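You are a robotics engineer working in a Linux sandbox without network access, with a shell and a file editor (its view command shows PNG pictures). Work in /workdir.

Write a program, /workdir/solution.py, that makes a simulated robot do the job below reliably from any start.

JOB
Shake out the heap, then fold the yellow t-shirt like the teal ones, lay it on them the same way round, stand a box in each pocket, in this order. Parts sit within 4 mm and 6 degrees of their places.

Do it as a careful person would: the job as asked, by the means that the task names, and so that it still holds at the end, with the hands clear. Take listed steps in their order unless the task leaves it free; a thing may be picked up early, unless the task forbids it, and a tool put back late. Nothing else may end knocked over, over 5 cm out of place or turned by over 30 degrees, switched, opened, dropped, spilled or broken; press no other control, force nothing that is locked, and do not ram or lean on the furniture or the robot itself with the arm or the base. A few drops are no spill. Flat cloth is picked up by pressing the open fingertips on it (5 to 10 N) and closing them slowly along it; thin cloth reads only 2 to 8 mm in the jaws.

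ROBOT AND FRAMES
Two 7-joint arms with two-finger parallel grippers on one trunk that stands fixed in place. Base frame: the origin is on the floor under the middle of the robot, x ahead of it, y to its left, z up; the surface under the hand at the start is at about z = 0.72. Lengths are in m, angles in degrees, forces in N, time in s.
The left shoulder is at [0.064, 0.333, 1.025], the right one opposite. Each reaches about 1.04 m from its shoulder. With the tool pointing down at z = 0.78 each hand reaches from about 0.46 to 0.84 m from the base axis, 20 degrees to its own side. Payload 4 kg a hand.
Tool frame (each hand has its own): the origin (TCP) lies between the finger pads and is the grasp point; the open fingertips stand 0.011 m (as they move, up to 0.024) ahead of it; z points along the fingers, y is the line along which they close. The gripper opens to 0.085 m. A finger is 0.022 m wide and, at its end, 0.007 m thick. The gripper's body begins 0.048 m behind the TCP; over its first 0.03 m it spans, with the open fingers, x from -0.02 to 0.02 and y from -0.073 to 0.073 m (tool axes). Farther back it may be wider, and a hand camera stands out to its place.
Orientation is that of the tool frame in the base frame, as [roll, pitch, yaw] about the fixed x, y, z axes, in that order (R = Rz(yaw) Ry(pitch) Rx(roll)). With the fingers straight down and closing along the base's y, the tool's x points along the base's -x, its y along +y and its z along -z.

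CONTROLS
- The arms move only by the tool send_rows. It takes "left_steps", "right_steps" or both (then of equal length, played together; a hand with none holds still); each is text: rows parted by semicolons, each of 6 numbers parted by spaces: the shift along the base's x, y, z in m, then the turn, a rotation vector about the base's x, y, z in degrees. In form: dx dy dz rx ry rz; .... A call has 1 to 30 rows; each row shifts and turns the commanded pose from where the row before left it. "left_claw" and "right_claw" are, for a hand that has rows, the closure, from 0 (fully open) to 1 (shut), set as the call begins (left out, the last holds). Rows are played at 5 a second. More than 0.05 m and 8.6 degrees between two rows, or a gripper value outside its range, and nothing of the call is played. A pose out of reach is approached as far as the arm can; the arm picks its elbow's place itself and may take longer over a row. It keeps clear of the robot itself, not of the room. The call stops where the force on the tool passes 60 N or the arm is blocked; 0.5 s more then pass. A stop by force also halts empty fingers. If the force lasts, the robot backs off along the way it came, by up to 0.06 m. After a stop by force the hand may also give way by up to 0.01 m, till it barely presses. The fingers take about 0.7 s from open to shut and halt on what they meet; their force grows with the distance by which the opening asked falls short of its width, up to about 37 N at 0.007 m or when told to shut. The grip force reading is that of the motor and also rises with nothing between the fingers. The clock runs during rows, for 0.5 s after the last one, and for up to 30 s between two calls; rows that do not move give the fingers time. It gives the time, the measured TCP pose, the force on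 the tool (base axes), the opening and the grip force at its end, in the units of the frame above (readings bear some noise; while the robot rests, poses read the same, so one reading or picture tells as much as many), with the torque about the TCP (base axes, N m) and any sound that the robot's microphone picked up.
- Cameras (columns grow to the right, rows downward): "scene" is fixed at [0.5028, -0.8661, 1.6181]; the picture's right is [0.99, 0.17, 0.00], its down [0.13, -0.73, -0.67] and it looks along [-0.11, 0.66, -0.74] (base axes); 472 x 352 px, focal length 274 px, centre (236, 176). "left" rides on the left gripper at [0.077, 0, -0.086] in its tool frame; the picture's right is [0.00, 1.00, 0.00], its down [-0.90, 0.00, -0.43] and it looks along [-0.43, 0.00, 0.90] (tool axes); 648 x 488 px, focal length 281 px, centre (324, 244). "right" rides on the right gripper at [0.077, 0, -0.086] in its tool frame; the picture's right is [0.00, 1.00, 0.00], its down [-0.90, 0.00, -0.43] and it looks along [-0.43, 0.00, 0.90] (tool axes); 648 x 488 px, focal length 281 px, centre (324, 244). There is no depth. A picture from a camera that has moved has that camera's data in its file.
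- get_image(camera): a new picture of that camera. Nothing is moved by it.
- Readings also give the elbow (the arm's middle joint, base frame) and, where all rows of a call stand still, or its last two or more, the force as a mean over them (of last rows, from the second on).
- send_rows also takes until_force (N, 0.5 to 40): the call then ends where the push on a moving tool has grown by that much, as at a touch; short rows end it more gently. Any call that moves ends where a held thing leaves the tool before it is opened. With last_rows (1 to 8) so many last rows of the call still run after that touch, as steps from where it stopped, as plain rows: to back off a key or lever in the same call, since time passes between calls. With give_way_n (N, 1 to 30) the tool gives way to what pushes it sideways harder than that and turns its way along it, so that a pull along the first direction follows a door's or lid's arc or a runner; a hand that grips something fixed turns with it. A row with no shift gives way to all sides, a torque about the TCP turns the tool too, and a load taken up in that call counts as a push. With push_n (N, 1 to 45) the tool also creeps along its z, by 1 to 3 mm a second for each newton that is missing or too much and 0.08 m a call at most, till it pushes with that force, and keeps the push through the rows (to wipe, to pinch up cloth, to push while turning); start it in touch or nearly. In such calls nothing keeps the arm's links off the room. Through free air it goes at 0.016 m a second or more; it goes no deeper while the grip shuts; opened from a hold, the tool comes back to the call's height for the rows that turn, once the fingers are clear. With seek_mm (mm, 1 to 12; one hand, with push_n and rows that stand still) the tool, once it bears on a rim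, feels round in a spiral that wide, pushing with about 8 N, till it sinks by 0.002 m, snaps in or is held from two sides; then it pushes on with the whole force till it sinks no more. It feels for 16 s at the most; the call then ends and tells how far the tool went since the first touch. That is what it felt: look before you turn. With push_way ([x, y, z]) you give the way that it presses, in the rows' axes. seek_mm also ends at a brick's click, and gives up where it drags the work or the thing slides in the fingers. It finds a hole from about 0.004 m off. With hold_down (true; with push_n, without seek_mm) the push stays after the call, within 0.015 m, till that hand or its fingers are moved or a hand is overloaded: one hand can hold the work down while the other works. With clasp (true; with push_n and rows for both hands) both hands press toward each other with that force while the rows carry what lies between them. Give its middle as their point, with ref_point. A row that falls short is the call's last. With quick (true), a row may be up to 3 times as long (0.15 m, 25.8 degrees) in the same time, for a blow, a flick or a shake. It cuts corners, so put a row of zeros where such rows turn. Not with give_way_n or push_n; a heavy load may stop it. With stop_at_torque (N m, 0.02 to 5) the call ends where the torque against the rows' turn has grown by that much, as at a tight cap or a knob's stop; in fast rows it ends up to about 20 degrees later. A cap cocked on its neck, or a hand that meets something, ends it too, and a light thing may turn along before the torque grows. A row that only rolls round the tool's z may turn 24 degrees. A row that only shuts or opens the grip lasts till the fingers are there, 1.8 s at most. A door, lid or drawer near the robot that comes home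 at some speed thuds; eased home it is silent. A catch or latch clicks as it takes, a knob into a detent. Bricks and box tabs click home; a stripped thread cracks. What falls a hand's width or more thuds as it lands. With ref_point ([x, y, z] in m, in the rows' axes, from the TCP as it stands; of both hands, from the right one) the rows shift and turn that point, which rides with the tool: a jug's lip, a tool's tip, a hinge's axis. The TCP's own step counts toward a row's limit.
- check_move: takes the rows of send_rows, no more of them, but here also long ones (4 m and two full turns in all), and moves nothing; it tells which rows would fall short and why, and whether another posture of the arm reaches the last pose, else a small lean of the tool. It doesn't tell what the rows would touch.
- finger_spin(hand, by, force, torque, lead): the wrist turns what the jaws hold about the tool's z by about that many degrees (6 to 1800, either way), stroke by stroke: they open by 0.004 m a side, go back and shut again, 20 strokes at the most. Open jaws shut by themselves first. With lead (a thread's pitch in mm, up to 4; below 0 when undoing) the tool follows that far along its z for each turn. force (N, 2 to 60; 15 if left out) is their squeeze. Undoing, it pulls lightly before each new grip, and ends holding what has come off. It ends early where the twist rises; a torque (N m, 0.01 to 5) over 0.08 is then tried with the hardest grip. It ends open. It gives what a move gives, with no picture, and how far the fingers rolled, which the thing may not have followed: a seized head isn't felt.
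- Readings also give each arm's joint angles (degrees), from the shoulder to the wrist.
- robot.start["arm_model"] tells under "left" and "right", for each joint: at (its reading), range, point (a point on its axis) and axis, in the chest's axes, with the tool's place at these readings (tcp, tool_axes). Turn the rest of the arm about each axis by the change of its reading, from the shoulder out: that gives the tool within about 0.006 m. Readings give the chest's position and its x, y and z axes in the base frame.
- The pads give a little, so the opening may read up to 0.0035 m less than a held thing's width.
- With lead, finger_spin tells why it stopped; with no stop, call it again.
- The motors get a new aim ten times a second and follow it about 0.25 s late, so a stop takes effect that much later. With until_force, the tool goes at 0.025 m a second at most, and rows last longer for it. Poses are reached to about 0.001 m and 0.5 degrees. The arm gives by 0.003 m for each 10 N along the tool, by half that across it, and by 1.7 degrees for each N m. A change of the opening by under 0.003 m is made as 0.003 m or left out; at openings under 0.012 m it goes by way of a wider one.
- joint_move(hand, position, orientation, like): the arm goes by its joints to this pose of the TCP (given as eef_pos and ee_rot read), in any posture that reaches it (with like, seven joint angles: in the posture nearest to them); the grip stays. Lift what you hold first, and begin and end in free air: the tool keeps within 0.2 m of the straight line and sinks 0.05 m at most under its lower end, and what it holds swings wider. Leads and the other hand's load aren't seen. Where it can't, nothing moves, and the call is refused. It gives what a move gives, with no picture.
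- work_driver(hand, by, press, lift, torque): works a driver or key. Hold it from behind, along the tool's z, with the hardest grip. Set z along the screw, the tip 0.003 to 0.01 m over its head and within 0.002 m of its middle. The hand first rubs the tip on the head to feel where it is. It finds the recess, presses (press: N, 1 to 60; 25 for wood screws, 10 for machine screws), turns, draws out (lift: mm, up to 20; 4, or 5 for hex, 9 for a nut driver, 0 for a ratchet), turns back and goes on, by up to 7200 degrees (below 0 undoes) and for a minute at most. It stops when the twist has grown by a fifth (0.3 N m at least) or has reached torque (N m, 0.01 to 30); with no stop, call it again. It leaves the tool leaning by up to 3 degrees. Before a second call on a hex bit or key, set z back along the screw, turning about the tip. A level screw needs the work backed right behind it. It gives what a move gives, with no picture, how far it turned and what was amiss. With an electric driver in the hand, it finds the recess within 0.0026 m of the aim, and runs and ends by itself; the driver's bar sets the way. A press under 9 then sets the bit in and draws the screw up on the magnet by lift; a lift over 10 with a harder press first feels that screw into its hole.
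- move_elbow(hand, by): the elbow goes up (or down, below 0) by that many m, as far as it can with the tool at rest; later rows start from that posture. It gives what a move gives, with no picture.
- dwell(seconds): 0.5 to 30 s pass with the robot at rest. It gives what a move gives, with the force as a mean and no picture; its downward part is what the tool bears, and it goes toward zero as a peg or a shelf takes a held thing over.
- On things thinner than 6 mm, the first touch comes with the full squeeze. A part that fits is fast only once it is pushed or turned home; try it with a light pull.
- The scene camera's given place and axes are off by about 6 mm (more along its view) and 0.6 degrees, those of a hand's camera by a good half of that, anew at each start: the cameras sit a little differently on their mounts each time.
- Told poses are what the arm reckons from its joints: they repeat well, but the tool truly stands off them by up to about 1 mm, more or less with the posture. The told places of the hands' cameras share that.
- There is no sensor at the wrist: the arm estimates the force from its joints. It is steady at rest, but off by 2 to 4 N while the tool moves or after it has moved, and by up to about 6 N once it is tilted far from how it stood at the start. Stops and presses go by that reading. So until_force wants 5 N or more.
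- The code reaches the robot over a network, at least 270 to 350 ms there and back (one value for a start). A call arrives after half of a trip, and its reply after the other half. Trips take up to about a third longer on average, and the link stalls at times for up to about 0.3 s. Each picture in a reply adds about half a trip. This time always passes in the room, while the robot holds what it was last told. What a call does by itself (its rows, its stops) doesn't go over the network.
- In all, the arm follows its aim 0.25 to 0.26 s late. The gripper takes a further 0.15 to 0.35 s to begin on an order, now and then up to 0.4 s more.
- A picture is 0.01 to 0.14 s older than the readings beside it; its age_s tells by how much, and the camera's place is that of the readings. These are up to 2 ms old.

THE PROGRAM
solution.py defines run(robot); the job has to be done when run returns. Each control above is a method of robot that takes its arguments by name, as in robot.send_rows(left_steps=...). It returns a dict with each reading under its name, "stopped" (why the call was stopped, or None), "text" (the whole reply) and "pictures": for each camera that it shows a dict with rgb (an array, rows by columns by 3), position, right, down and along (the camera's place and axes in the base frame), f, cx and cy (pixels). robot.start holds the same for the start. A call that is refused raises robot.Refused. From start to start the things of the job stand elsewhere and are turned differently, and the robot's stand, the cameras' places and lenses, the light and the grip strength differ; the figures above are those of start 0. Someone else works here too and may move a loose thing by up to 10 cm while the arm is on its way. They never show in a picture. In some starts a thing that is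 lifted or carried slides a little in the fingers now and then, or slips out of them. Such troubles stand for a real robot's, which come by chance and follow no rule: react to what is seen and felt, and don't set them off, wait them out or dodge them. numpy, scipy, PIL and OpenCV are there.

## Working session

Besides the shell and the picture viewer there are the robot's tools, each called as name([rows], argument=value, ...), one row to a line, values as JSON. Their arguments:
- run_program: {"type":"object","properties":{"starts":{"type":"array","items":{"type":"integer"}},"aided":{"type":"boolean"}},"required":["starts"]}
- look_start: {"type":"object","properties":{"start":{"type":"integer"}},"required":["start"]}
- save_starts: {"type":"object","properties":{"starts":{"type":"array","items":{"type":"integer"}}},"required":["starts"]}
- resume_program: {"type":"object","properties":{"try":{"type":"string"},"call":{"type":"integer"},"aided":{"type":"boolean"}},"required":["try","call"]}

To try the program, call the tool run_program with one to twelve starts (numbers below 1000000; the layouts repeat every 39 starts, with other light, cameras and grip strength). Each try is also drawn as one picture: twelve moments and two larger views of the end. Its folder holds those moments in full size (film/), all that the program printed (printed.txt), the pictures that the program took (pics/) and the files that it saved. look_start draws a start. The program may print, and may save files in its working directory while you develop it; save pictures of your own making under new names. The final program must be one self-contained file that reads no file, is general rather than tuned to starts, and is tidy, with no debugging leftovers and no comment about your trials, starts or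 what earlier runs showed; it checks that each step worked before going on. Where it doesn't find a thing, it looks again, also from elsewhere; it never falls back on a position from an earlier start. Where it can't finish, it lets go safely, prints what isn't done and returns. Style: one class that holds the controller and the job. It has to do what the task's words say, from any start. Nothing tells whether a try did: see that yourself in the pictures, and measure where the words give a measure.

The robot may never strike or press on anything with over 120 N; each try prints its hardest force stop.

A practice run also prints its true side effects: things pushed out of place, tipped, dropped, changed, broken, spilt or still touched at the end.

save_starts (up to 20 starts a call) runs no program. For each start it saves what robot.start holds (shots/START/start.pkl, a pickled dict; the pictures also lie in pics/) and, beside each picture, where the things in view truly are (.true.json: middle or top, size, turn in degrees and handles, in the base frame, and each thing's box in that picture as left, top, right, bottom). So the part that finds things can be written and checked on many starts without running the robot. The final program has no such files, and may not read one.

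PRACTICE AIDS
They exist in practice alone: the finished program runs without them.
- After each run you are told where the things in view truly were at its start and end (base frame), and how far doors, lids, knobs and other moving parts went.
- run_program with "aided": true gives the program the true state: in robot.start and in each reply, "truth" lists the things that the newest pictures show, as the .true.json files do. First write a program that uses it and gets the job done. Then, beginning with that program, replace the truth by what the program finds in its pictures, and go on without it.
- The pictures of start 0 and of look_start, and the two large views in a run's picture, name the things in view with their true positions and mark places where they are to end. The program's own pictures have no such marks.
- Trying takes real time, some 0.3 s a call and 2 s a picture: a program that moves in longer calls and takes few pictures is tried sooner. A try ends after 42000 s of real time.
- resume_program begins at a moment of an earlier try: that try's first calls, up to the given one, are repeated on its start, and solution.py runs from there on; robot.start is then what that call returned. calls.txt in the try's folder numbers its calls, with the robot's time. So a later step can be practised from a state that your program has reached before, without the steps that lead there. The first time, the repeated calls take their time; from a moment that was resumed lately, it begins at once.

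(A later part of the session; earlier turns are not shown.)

```bash
cd /workdir/dev; ls; wc -l src/*.py
```

```text
a.png
a1.png
a2.png
b.png
b_cloth_020.py
b_cloth_022.py
b_cloth_024.py
carve.py
cl.py
e1.py
e10.py
e11.py
e12.py
e2.py
e3.py
e4.py
e5.py
e6.py
e7.py
e8.py
e9.py
ed.py
en.py
fake.py
fv.py
h1.py
h2.py
h3.py
hv.py
lib.py
m_left_0.png
m_left_12.png
m_left_24.png
m_left_36.png
m_right_0.png
m_right_12.png
m_right_24.png
m_right_36.png
m_scene_0.png
m_scene_12.png
m_scene_24.png
m_scene_36.png
mk.sh
mont.py
n1.py
n2.py
n3.py
n4.py
o1.txt
o2.txt
occ.npy
off.py
ortho.py
p1.py
p10.py
p11.py
p12.py
p1b.py
p2.py
p3.py
p4.py
p5.py
p6.py
p7.py
p8.py
p9.py
pk.py
q1.py
q2.py
q3.py
q4.py
q5.py
q6.py
q7.py
q8.py
r1.py
rel.py
seq.py
sh025.pkl
sheet.py
shirts.pkl
sl.py
src
src_010
src_015
src_018
src_019
src_025
src_026
src_027
src_030
src_031
src_032
src_033
src_034
src_038
src_039
st.py
states.pkl
sv.py
t1.py
t10.py
t11.py
t12.py
t13.py
t14.py
t15.py
t16.py
t17.py
t18.py
t19.py
t2.py
t20.py
t5.py
t6.py
t7.py
t8.py
t9.pkl
t9.py
tops.pkl
tops.py
u.py
v.py
w.py
   526 src/a_core.py
   500 src/b_cloth.py
   165 src/c_see.py
   379 src/d_boxes.py
    12 src/x1.py
     3 src/x10.py
     6 src/x11.py
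     9 src/x12.py
     5 src/x2.py
     5 src/x3.py
     4 src/x4.py
     7 src/x5.py
    36 src/x6.py
    10 src/x7.py
    13 src/x8.py
     6 src/x9.py
    38 src/z_dev.py
  1724 total
```

```bash
cd /workdir/dev; cat src/a_core.py
```

```text
"""Shake out and fold the yellow t-shirt, lay it on the teal pile, stand a box in each pocket."""
from itertools import product
from types import SimpleNamespace

import cv2
import numpy as np
from scipy import ndimage
from scipy.optimize import least_squares
from scipy.spatial.distance import cdist
from scipy.spatial.transform import Rotation

HANDS = ("left", "right")
SIDE = {"left": 1, "right": -1}
OTHER = {"left": "right", "right": "left"}
X, Y, Z = np.eye(3)
TABLE = 0.72

# The robot
SHOULDER = {h: np.array([0.062, 0.332 * SIDE[h], 1.025]) for h in HANDS}
UPPER_ARM, FOREARM, WRIST = 0.4208, 0.3143, 0.3095
ARM_ROOM = 0.145            # between the middle lines of the two arms
CAMERA = np.array([0.077, 0.0, -0.086])
MAX_OPENING = 0.085
TIP = 0.022                 # from the TCP to the ends of nearly shut fingers
FLICK = np.array([-0.04, 0, 0.08, 0, 0, 0])
MOUNT_SPREAD = np.array([0.004] * 3 + [0.005] * 3 + [0.015])
RIGHT_VIEWS = ((0.02, 0, 0.36, 180), (0.02, 0.12, 0.21, 255), (0.08, 0, 0.21, 180), (0.02, -0.1, 0.21, 105))
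LEFT_VIEWS = ((0.1, 0.17, 0.46, 150), (0.1, 0.13, 0.23, 180), (0.02, 0.17, 0.22, 100))    # camera offsets and yaws
CLEAR_ROWS = 285            # below this row a hand camera sees its own fingers

# The shirt
BODY_LENGTH = 0.426
NECK_LINE = np.array([(0, -0.011), (0.025, -0.009), (0.051, 0), (0.094, -0.024), (0.131, -0.04)])
FOLD_LINE = 0.093           # from the shirt's middle to where its sides are turned over
FOLDED = np.array([0.222, 0.183])    # length and width of a folded shirt
BADGE_TO_SHOULDER = 0.165   # from the diamond on the chest up to the shoulders beside the collar
BADGE_TO_HEM = 0.243        # and down to the hem
PILE_TOP = TABLE + 0.046

# The boxes (width, depth, height) and the block of pockets (across it, toward the pile)
BOX, BOX_ROUNDING = np.array([0.048, 0.034, 0.062]), 0.001
POCKET, BLOCK = np.array([0.0506, 0.0365, 0]), np.array([0.25, 0.12, 0])
POCKETS = np.array([(-0.08, 0, 0), (-0.04, 0.057, 0), (0, 0, 0), (0.04, 0.057, 0), (0.08, 0, 0)])
BLOCK_MIDDLE = np.array([0, 0.028, 0])
POCKET_DEPTH, POCKET_RIM = 0.022, TABLE + 0.026
SEATED_TOP = POCKET_RIM - POCKET_DEPTH + BOX[2]
HOVER = POCKET_DEPTH + 0.014        # how far over its place a box is lined up with it
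CLEAR_HEIGHT = TABLE + 0.16         # of the TCP, over all that stands on the tray
CRATE_AHEAD, CRATE_TOP = 0.19, TABLE + 0.28    # from the pile's middle to the crate and the carton behind the tray
SQUEEZE = 0.0045            # by this much the jaws are asked to close on a box, which is easily crushed


class Job:
    """The controller of both arms, the seeing, and the steps of the job."""

    class Failed(Exception):
        """A step did not do what it should."""

    def __init__(self, robot):
        self.robot = robot
        self.now = dict(robot.start)
        self.pile = self.collar = self.block = self.first_block = None
        self.gripping = False
        self.chance = np.random.default_rng(0)
        self.mount = {h: np.zeros(7) for h in HANDS}

    # ------------------------------------------------------------------ geometry

    @staticmethod
    def way(azimuth):
        return np.array([np.cos(np.radians(azimuth)), np.sin(np.radians(azimuth)), 0.0])

    @staticmethod
    def azimuth(v):
        return np.degrees(np.arctan2(v[1], v[0]))

    @staticmethod
    def unit(v):
        return v / np.linalg.norm(v)

    @staticmethod
    def wrap(angle, period=360):
        return (angle + period / 2) % period - period / 2

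    @staticmethod
    def at(point, z):
        return np.array([point[0], point[1], z])

    @staticmethod
    def raised(pose, height):
        return pose + np.r_[height * Z, 0, 0, 0]

    @staticmethod
    def slant(toward, angle):
        """The direction that leans from straight down toward a level direction."""
        return np.sin(np.radians(angle)) * toward - np.cos(np.radians(angle)) * Z

    @staticmethod
    def frame(angles):
        """Tool axes for (yaw, tilt, lean). The jaws close along yaw + 90 degrees; tilt lifts
        that line out of the level, and lean swings the fingertips about it, toward yaw."""
        return Rotation.from_euler("ZXY", np.asarray(angles) * [1, 1, -1], degrees=True).as_matrix() * [-1, 1, -1]

    @staticmethod
    def as_pose(tcp, axes):
        """The TCP and the tool's axes as x, y, z, yaw, tilt, lean."""
        angles = np.arctan2([-axes[0, 1], axes[2, 1], -axes[2, 0]], [axes[1, 1], np.hypot(*axes[:2, 1]), -axes[2, 2]])
        return np.r_[tcp, np.degrees(angles)]

    @staticmethod
    def finger_drop(axes, opening):
        """How far the lowest corner of the fingertips lies under the TCP."""
        ahead = 0.0235 - 0.0125 * (opening / MAX_OPENING) ** 2.6
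        return -axes[..., 2, 2] * ahead + abs(axes[..., 2, 0]) * 0.011 + abs(axes[..., 2, 1]) * (opening / 2 + 0.004)

    @staticmethod
    def limbs(hand, tcp, axes):
        """The elbow and the wrist as seen from the shoulder, with the elbow up."""
        wrist = tcp - WRIST * axes[..., 2] - SHOULDER[hand]
        distance = np.linalg.norm(wrist, axis=-1, keepdims=True)
        out = wrist / distance
        up = Z - out * out[..., 2:]
        up /= np.linalg.norm(up, axis=-1, keepdims=True) + 1e-9
        span = np.clip(distance, 0.15, UPPER_ARM + FOREARM - 1e-4)
        foot = (UPPER_ARM ** 2 - FOREARM ** 2 + span ** 2) / (2 * span)
        return out * foot + up * np.sqrt(UPPER_ARM ** 2 - foot ** 2), wrist

    def posture(self, hand, tcp, axes):
        """Shoulder-to-wrist distance, wrist bend and wrist roll."""
        def in_tool(v):
            return np.moveaxis((v[..., None, :] @ axes)[..., 0, :], -1, 0)

        elbow, wrist = self.limbs(hand, tcp, axes)
        x, y, z = in_tool(wrist - elbow)
        bend = np.degrees(np.arctan2(np.hypot(x, y), z))
        roll = np.arctan2(-y, x) * (bend > 32)
        twist = np.arctan2(-in_tool(wrist * [1, 1, 0])[1], in_tool(np.cross(wrist, Z))[1])
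        return np.linalg.norm(wrist, axis=-1), bend, np.degrees(np.where(abs(roll) > abs(twist), roll, twist))

    def rearing(self, hand, tcp, axes):
        """Zero unless the upper arm stands nearly upright, where the shoulder is apt to turn over."""
        elbow, wrist = self.limbs(hand, tcp, axes)
        ahead = (elbow * wrist)[..., :2].sum(-1) / np.linalg.norm(wrist[..., :2], axis=-1)
        return 1000 * np.maximum(0.1 - ahead, 0)

    def crowding(self, hand, tcp, axes, rival):
        """Zero where the arm keeps clear of the other one, whose hand has the pose `rival`."""
        def arm(h, tcp, axes):
            elbow, wrist = self.limbs(h, tcp, axes)
            joints = [0.4 * elbow, elbow, wrist, wrist + 0.25 * axes[..., 2]]
            return SHOULDER[h] + np.concatenate([np.linspace(a, b, 5, False) for a, b in zip(joints, joints[1:])])

        own, other = arm(hand, tcp, axes), arm(OTHER[hand], rival[:3], self.frame(rival[3:]))
        apart = cdist(own.reshape(-1, 3), other).min(1).reshape(own.shape[:-1]).min(0)
        return 1000 * np.maximum(ARM_ROOM - apart, 0)

    def strain(self, hand, tcp, axes):
        """Zero where the arm reaches the pose with room to spare, clear of the table, of the
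        robot's trunk and of the tall things that stand behind the tray and to its right."""
        distance, bend, roll = self.posture(hand, tcp, axes)
        camera, wrist = tcp + axes @ CAMERA, tcp - WRIST * axes[..., 2]
        excess = [1000 * (distance - 0.708), 1000 * (0.262 - distance), 3 * (bend - 108), abs(roll) - 160,
                  1000 * (TABLE + 0.052 - camera[..., 2]), 1000 * ([0.24, 0.52, 1.2] - abs(wrist)).min(-1)]
        if self.pile is not None:
            for point in (camera, wrist):
                excess.append(1000 * ((point - self.pile - [0.165, 0.3, 0.06]) * [1, -1, 1]).min(-1))
                excess.append(1000 * (self.pile[1] - 0.44 - point[..., 1]))
        return sum(np.maximum(e, 0) for e in excess)

    def fit(self, hand, place, wish, yaw, level=False, rival=None):
        """The pose with the fingertips at place that leans from the wished finger direction no more than
        the arm's reach demands, and its cost. With level, the jaws keep the wish's own tilt if they can."""
        tilt, lean = (g.ravel() for g in np.meshgrid(np.arange(-60, 61, 3.0), np.arange(-66, 67, 3.0)))
        angles = np.c_[np.full_like(tilt, yaw), tilt, lean]
        axes = self.frame(angles)
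        tcp = place - TIP * axes[..., 2]
        tcp[:, 2] = place[2] + self.finger_drop(axes, 0)
        cost = np.degrees(np.arccos(np.clip(axes[..., 2] @ self.unit(wish), -1, 1))) + 100 * self.strain(hand, tcp, axes)
        if level:
            cost += 30 * abs(tilt - 3 * round(np.degrees(np.arcsin(self.unit(wish) @ self.way(yaw + 90))) / 3))
        if rival is not None:
            cost += 6 * self.crowding(hand, tcp, axes, rival)
        k = np.argmin(cost)
        return np.r_[tcp[k], angles[k]], cost[k] + 0.05 * abs(self.posture(hand, tcp[k], axes[k])[2])

    def plan(self, hand, points, closing, slack=0, camera=None, flip=False, rivals=None):
        """Poses that take the fingertips through points of (place, wished finger direction[, turn]).
        The jaws close along the azimuth `closing`, give or take `slack`; `camera` is its better side.
        Where the cloth is flipped, jaws that begin askew end askew the other way.
        Rivals are the other hand's poses at the same moments."""
        options = []
        for offset in np.arange(-slack, slack + 1, 15.0):
            for yaw in (closing + offset - 90, closing + offset + 90):
                yaws = np.linspace(yaw, yaw - 2 * offset * flip, len(points))
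                poses, costs = zip(*(self.fit(hand, place, wish, yaws[i] + sum(turn), i == 0, rivals and rivals[i])
                                     for i, (place, wish, *turn) in enumerate(points)))
                wrong_side = camera is not None and self.way(yaw) @ camera > 0
                between = np.linspace(poses[:-1] or poses, poses[1:] or poses, 6)
                strain = self.strain(hand, between[..., :3], self.frame(between[..., 3:].reshape(-1, 3)).reshape(6, -1, 3, 3))
                options.append((np.mean(costs) + 2 * strain.max() + 0.5 * abs(offset) + 300 * wrong_side, list(poses)))
        return min(options, key=lambda option: option[0])[1]

    def plan_both(self, points, closing, slack=0, camera=None):
        """Plans for both hands whose arms keep clear of each other. The cameras look outward unless told."""
        plans = {}
        for h in list(points) * 2:
            plans[h] = self.plan(h, points[h], closing, slack, SIDE[h] * Y if camera is None else camera, rivals=plans.get(OTHER[h]))
        return plans

    def view_pose(self, hand, target, distance, slope=12):
        """The pose from which the hand's camera sees the target in the clear part of its picture."""
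        options = []
        for more in range(-24, 40, 3):
            heading = self.azimuth(target - SHOULDER[hand]) * np.clip(more / 9, 0, 1)
            angles = np.array([heading + 180, 0, -(slope + more + 10)])
            axes = self.frame(angles)
            tcp = target - distance * self.slant(self.way(heading), slope + more) - axes @ CAMERA
            cost = 100 * self.strain(hand, tcp, axes) + self.rearing(hand, tcp, axes) + abs(more)
            options.append((cost, np.r_[tcp, angles]))
        return min(options, key=lambda option: option[0])[1]

    # ------------------------------------------------------------------ moving

    def pose(self, hand):
        """The hand's pose as x, y, z, yaw, tilt, lean."""
        axes = Rotation.from_euler("xyz", self.now[hand + "_ee_rot"], degrees=True).as_matrix()
        return self.as_pose(self.now[hand + "_eef_pos"], axes)

    def shifted(self, hand, shift):
        return self.pose(hand) + np.r_[shift, 0, 0, 0]

    def eased(self, hand, shift, pose=None):
        """A pose, or the hand's own, shifted and leaning a little where the arm would otherwise run out of reach."""
        pose = (self.pose(hand) if pose is None else pose) + np.r_[shift, 0, 0, 0]
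        axes = self.frame(pose[3:])
        if self.strain(hand, pose[:3], axes) < 8:
            return pose
        place = self.at(pose[:3] + TIP * axes[:, 2], pose[2] - self.finger_drop(axes, 0))
        return self.fit(hand, place, axes[:, 2], pose[3], rival=self.pose(OTHER[hand]))[0]

    def fingertips(self, hand):
        pose = self.pose(hand)
        return pose[:3] + TIP * self.frame(pose[3:])[:, 2]

    def gap(self, hand):
        return self.now[hand + "_finger_gap"]

    def unwound(self, hand, pose):
        """The same pose with its yaw within the wrist's one turn."""
        pose = np.array(pose, float)
        wrist = pose[:3] - WRIST * self.frame(pose[3:])[:, 2]
        neutral = 180 + np.clip(self.azimuth(wrist - SHOULDER[hand]), -100, 100)
        pose[3] = neutral + self.wrap(pose[3] - neutral)
        return pose

    def send(self, rows, openings=None, **options):
        """Plays rows of any number. Returns why they were stopped, or None."""
        claws = {h + "_claw": float(np.clip(1 - w / MAX_OPENING, 0, 1)) for h, w in (openings or {}).items()}
        for first in range(0, len(next(iter(rows.values()))), 30):
            steps = {h + "_steps": ";".join(" ".join(f"{v:.5f}" for v in row) for row in r[first:first + 30])
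                     for h, r in rows.items()}
            self.now.update(self.robot.send_rows(**steps, **claws, **options))
            if self.now["stopped"]:
                break
        return self.now["stopped"]

    def move(self, ways, openings=None, step=0.045, rest=0, **options):
        """Takes the hands through their lists of poses together, in straight lines."""
        tracks = {h: [self.unwound(h, self.pose(h))] for h in ways}
        for goals in zip(*ways.values()):
            count, excess = 0, 1
            while excess >= 1:
                count = int(max(count, 1) * excess) + (count > 0)
                legs = {h: self.line(h, tracks[h][-1], self.unwound(h, goal), count) for h, goal in zip(ways, goals)}
                excess = max(self.row_size(change, step) for leg in legs.values() for change in np.diff(leg, axis=0))
            for h, leg in legs.items():
                tracks[h] += list(leg[1:])
        rows = {}
        for h, track in tracks.items():
            track = np.array(track + track[-1:] * rest)
            turned = Rotation.from_matrix(self.frame(track[:, 3:]))
            rows[h] = np.c_[np.diff(track[:, :3], axis=0), (turned[1:] * turned[:-1].inv()).as_rotvec(degrees=True)]
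        return self.send(rows, openings, **options)

    def line(self, hand, start, end, count):
        """Poses in even steps from start to end, bent where the arm would be stretched straight or folded shut."""
        poses = np.linspace(start, end, count + 1)
        wrist = poses[:, :3] - WRIST * self.frame(poses[:, 3:])[..., 2] - SHOULDER[hand]
        ends = np.linalg.norm(wrist[[0, -1]], axis=1)
        limits = min(0.265, *ends), max(UPPER_ARM + FOREARM - 0.012, ends[0])
        least, most = (np.sqrt(np.maximum(limit ** 2 - wrist[:, 2:] ** 2, 0)) for limit in limits)
        out = np.linalg.norm(wrist[:, :2], axis=1, keepdims=True)
        poses[:, :2] += wrist[:, :2] * (np.clip(out, least, np.maximum(most, 0.1)) / out - 1)
        return poses

    @staticmethod
    def row_size(change, step):
        """Below one where a change of pose is small enough for one row."""
        yaw, tilt, lean = abs(change[3:])
        return max(np.linalg.norm(change[:3]) / step, np.hypot(tilt, yaw + lean) / 8.2)

    def go(self, ways, openings=None, **options):
        """A move that has to get through. Cloth that comes away from open fingers does not end it."""
        stopped = self.move(ways, openings, **options)
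        if stopped and "left the tool" in stopped and not (self.gripping or any(self.holds(h) for h in ways)):
            stopped = self.move({h: way[-1:] for h, way in ways.items()}, openings, **options)
        if stopped:
            raise self.Failed(f"a move was stopped: {stopped}")

    def jaws(self, openings, rows=1):
        self.send({h: np.zeros((rows, 6)) for h in openings}, openings)

    def swing_to(self, hand, pose):
        """Goes to a pose by the joints, ending with the elbow up and the wrist unwound."""
        axes = self.frame(pose[3:])
        _, bend, roll = self.posture(hand, pose[:3], axes)
        heading = self.azimuth(pose[:3] - WRIST * axes[:, 2] - SHOULDER[hand])
        like = [-SIDE[hand] * heading, 35, 0, 80, 0, bend, SIDE[hand] * roll]
        try:
            self.now.update(self.robot.joint_move(
                hand=hand, position=pose[:3].tolist(), like=[float(v) for v in like],
                orientation=Rotation.from_matrix(axes).as_euler("xyz", degrees=True).tolist()))
        except self.robot.Refused:
            self.go({hand: [pose]})

    def stand(self, poses):
        """Takes empty hands to poses in free air, and puts right a wrist or an elbow that has turned over."""
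        self.move({h: [pose] for h, pose in poses.items()}, dict.fromkeys(poses, MAX_OPENING))
        for h, pose in poses.items():
            joints = self.wrap(np.array(self.now[h + "_joint angles"]))
            if max(abs(joints[[2, 4]])) > 60 or joints[5] < 0 or np.linalg.norm((self.pose(h) - pose)[:3]) > 0.02:
                print("reset", h, joints.round())
                self.swing_to(h, pose)

    # ------------------------------------------------------------------ seeing

    def picture(self, camera):
        """A new picture, with its colours measured against the pale table."""
        picture = SimpleNamespace(**self.robot.get_image(camera=camera)["pictures"][camera])
        return self.remounted(self.balanced(picture), self.mount[camera])

    @staticmethod
    def balanced(picture):
        for name in ("position", "right", "down", "along"):
            setattr(picture, name, np.array(getattr(picture, name), float))
        colour = cv2.GaussianBlur(np.asarray(picture.rgb, np.float32), (0, 0), 0.7) + 4
        sample = colour[:CLEAR_ROWS:4, ::4].reshape(-1, 3)
        pale = (sample.max(1) < 1.35 * sample.min(1)) & (sample.mean(1) >= np.percentile(sample.mean(1), 60))
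        picture.colour = colour / np.median(sample[pale] if pale.any() else sample, axis=0)
        red, green, blue = cv2.split(picture.colour)
        redness = np.maximum(red - green - 0.5 * abs(green - blue), 0)
        orange = ndimage.binary_fill_holes(redness > 0.1)
        inner = ndimage.binary_erosion(orange, iterations=2)
        border = ndimage.distance_transform_edt(inner, return_distances=False, return_indices=True)
        picture.unprinted = np.where(inner, ndimage.maximum_filter(redness, 3)[tuple(border)], redness)
        picture.brightness, picture.redness, picture.orange = green, redness, np.float32(orange)
        picture.glare = np.float32((green > 1.12) | (colour[..., 0] > 252) | (green > 0.85) & (redness > 0.02))
        return picture

    @staticmethod
    def remounted(picture, change):
        """The picture with its camera shifted (m) and turned (rad) in its own axes, and its lens rescaled."""
        axes = np.c_[picture.right, picture.down, picture.along]
        moved = SimpleNamespace(**vars(picture))
        moved.position = picture.position + axes @ change[:3]
        moved.right, moved.down, moved.along = (axes @ Rotation.from_rotvec(change[3:6]).as_matrix()).T
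        moved.f = picture.f * (1 + change[6])
        return moved

    @staticmethod
    def project(picture, points):
        """Columns and rows at which points appear."""
        ray = points - picture.position
        depth = np.maximum(ray @ picture.along, 1e-3)
        return np.stack([ray @ picture.right / depth * picture.f + picture.cx - 0.5,
                         ray @ picture.down / depth * picture.f + picture.cy - 0.5], -1)

    def sample(self, picture, points):
        """The colours at a grid of points; black outside the picture."""
        pixels = self.project(picture, points).astype(np.float32)
        return cv2.remap(picture.colour, pixels[..., 0], pixels[..., 1], cv2.INTER_LINEAR)

    def top_view(self, picture, centre, half, cell=0.002):
        """The picture as seen from straight above, on the level of centre: (points, colours)."""
        ticks = np.arange(-half, half, cell)
        points = centre + ticks[:, None, None] * X + ticks[None, :, None] * Y
        return points, self.sample(picture, points)

    @staticmethod
    def is_yellow(c):
        return (c[..., 2] < 0.62 * c[..., 1]) & (c[..., 0] > 1.03 * c[..., 1]) & (c[..., 0] < 1.45 * c[..., 1])

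    @staticmethod
    def is_teal(c):
        return (c[..., 0] < 0.62 * c[..., 1]) & (abs(c[..., 2] - 1.05 * c[..., 1]) < 0.13 * c[..., 1])

    def patch(self, picture, test, centre, half=0.5, least=0.008):
        """The largest patch of a colour on the level of centre, or None."""
        cell = 0.002
        points, colour = self.top_view(picture, centre, half, cell)
        mask = ndimage.binary_opening(ndimage.binary_closing(test(colour), iterations=2), iterations=1)
        labels, count = ndimage.label(ndimage.binary_fill_holes(mask))
        if count == 0:
            return None
        mask = labels == 1 + np.argmax(np.bincount(labels.ravel())[1:])
        if mask.sum() * cell ** 2 < least:
            return None
        rim = cv2.findContours(mask.astype(np.uint8), cv2.RETR_EXTERNAL, cv2.CHAIN_APPROX_NONE)[0][0][:, 0]
        outline = self.resampled(points[rim[:, 1], rim[:, 0]], cell)
        pixels = self.project(picture, outline)
        whole = pixels.min() > 5 and pixels[:, 0].max() < 2 * picture.cx - 5 and pixels[:, 1].max() < CLEAR_ROWS + 5
        return SimpleNamespace(picture=picture, points=points[mask], colour=colour[mask], outline=outline, whole=whole,
                               centre=points[mask].mean(0), area=mask.sum() * cell ** 2)

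    @staticmethod
    def resampled(outline, spacing):
        """A closed outline, smoothed, anticlockwise, with evenly spaced points."""
        outline = ndimage.gaussian_filter1d(outline, 1.0, axis=0, mode="wrap")
        if np.cross(outline, np.roll(outline, -1, axis=0))[:, 2].sum() < 0:
            outline = outline[::-1]
        closed = np.vstack([outline, outline[:1]])
        run = np.r_[0, np.cumsum(np.linalg.norm(np.diff(closed, axis=0), axis=1))]
        ticks = np.arange(0, run[-1], spacing)
        return np.stack([np.interp(ticks, run, closed[:, k]) for k in range(3)], -1)

    @staticmethod
    def corners(patch, arm=0.024, bluntest=140):
        """The outline's outward corners: where, how sharp, and which way is inward."""
        outline, k = patch.outline, int(arm / 0.002)
        back, ahead = np.roll(outline, k, axis=0) - outline, np.roll(outline, -k, axis=0) - outline
        angle = np.degrees(np.arctan2(np.cross(ahead, back)[:, 2], (ahead * back).sum(1))) % 360
        peaks = (angle <= ndimage.minimum_filter1d(angle, 2 * k + 1, mode="wrap")) & (angle < bluntest)
        inward = (back + ahead) / (np.linalg.norm(back + ahead, axis=1, keepdims=True) + 1e-9)
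        return [SimpleNamespace(index=i, place=outline[i], angle=angle[i], inward=inward[i])
                for i in np.flatnonzero(peaks)]

    def find_hem(self, shirt):
        """The shirt's frame from its hem, a straight edge between two straight sides, or None."""
        outline, hems = np.vstack([shirt.outline] * 3), []
        for a, b, side in product(*[self.corners(shirt, arm=0.04, bluntest=135)] * 2, (90, 45)):
            i = a.index + len(shirt.outline)
            j = i + (b.index - a.index) % len(shirt.outline)
            if not 0.22 < np.linalg.norm(b.place - a.place) < 0.345 or j - i > 190:
                continue
            edges = [self.fit_line(e) for e in (outline[i - side:i - 15], outline[i + 20:j - 20], outline[j + 15:j + side])]
            first, hem, second = edges
            if max(abs(first.way @ hem.way), abs(second.way @ hem.way)) > 0.45 or first.way @ second.way > -0.88:
                continue
            ends = [self.crossing(first, hem), self.crossing(second, hem)]
            rough = max(e.rough for e in edges)
            if rough < 0.008 and 0.265 < np.linalg.norm(ends[1] - ends[0]) < 0.35:
                up = self.unit(second.way - first.way)
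                tips = [SimpleNamespace(place=end, inward=self.unit(up + sign * hem.way)) for end, sign in zip(ends, (1, -1))]
                missing = max(np.linalg.norm(outline - end, axis=1).min() for end in ends)
                hems.append(SimpleNamespace(
                    tips=tips, origin=np.mean(ends, axis=0), up=up, across=np.cross(Z, up),
                    square=missing < 0.02 and abs(up @ hem.way) < 0.1, doubt=rough - 0.0002 * side))
        return min(hems, key=lambda hem: hem.doubt, default=None)

    def find_neck(self, shirt):
        """The shirt's frame from its neckline, a hollow between two sloping shoulders, or None."""
        tips, count = self.corners(shirt, arm=0.016, bluntest=155), len(shirt.outline)
        necks = []
        for a, b in zip(tips, tips[1:] + tips[:1]):
            run = (b.index - a.index) % count
            if not 0.082 < np.linalg.norm(b.place - a.place) < 0.118 or run > 64:
                continue
            across = self.unit(b.place - a.place)
            neck = SimpleNamespace(origin=(a.place + b.place) / 2, across=across, up=np.cross(across, Z),
                                   line=shirt.outline[(a.index + np.arange(-70, run + 71)) % count])
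            u, v = self.local(neck.line[50:-50], neck)
            misfit = v - np.interp(abs(u), *NECK_LINE.T)
            neck.rough = np.std(misfit - np.polyfit(u, misfit, 1)[0] * u)
            if neck.rough < 0.006 and v[len(v) // 2] < -0.004 and abs(self.local(shirt.centre, neck)[0]) < 0.05:
                necks.append(neck)
        return min(necks, key=lambda n: n.rough, default=None)

    @staticmethod
    def fit_line(points):
        middle = points.mean(0)
        way = np.linalg.svd(points - middle, full_matrices=False)[2][0]
        way = way * np.sign(way @ (points[-1] - points[0]))
        return SimpleNamespace(middle=middle, way=way, rough=abs((points - middle) @ np.cross(Z, way)).max())

    @staticmethod
    def crossing(a, b):
        normal = np.cross(Z, b.way)
        return a.middle + a.way * ((b.middle - a.middle) @ normal) / (a.way @ normal)

    @staticmethod
    def local(points, frame):
        """Points as (across, up) in the shirt's frame."""
        return (points - frame.origin) @ frame.across, (points - frame.origin) @ frame.up

    def body_cover(self, shirt, hem):
        """The share of a flat shirt's body that the patch covers, on its poorer side."""
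        u, v = self.local(shirt.points, hem)
        inside = (abs(u) < 0.15) & (v > 0.01) & (v < np.minimum(0.41, 0.44 - 0.4 * abs(u)))
        whole = 0.075 * 0.40 + 0.075 * 0.385
        return min((inside & (u * side > 0)).sum() for side in (1, -1)) * 0.002 ** 2 / whole

    def print_share(self, shirt, frame, low, high):
        """The share of a band down the shirt's middle that is printed rather than plain."""
        u, v = self.local(shirt.points, frame)
        band = shirt.colour[(abs(u) < 0.06) & (v > low) & (v < high)]
        if len(band) == 0:
            return 0.0
        blueness = band[:, 2] / band[:, 1]
        return float(np.mean(blueness > np.median(blueness) + 0.1))

    def find_badge(self, shirt, frame):
        """Where the diamond lies on a folded shirt, as (across, up), or None unless it and the lettering show."""
        def marks(image):
            return np.float32(ndimage.gaussian_filter(image, 1.5) - ndimage.gaussian_filter(image, 7))

        ticks = np.arange(-120, 121) / 1000
        green = self.sample(shirt.picture, frame.origin + ticks[:, None, None] * frame.up + ticks[:, None] * frame.across)[..., 1]
        darkness, matches = marks(-np.log(green + 0.05)), []
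        for turn in range(-10, 11, 5):
            v, u = np.tensordot(self.upright(turn)[:2, :2], np.mgrid[-15:66, -60:61], 1)
            pattern = (abs(abs(u) + abs(v) - 28) < 2.5) + 0.35 * ((abs(u) < 52) & (abs(v - 50) < 8))
            _, score, _, (column, row) = cv2.minMaxLoc(cv2.matchTemplate(darkness, marks(pattern), cv2.TM_CCOEFF_NORMED))
            matches.append((score, ticks[column + 60], ticks[row + 15]))
        score, *place = max(matches)
        self.note(f"badge {score:.2f}")
        return place if score > 0.45 else None
```

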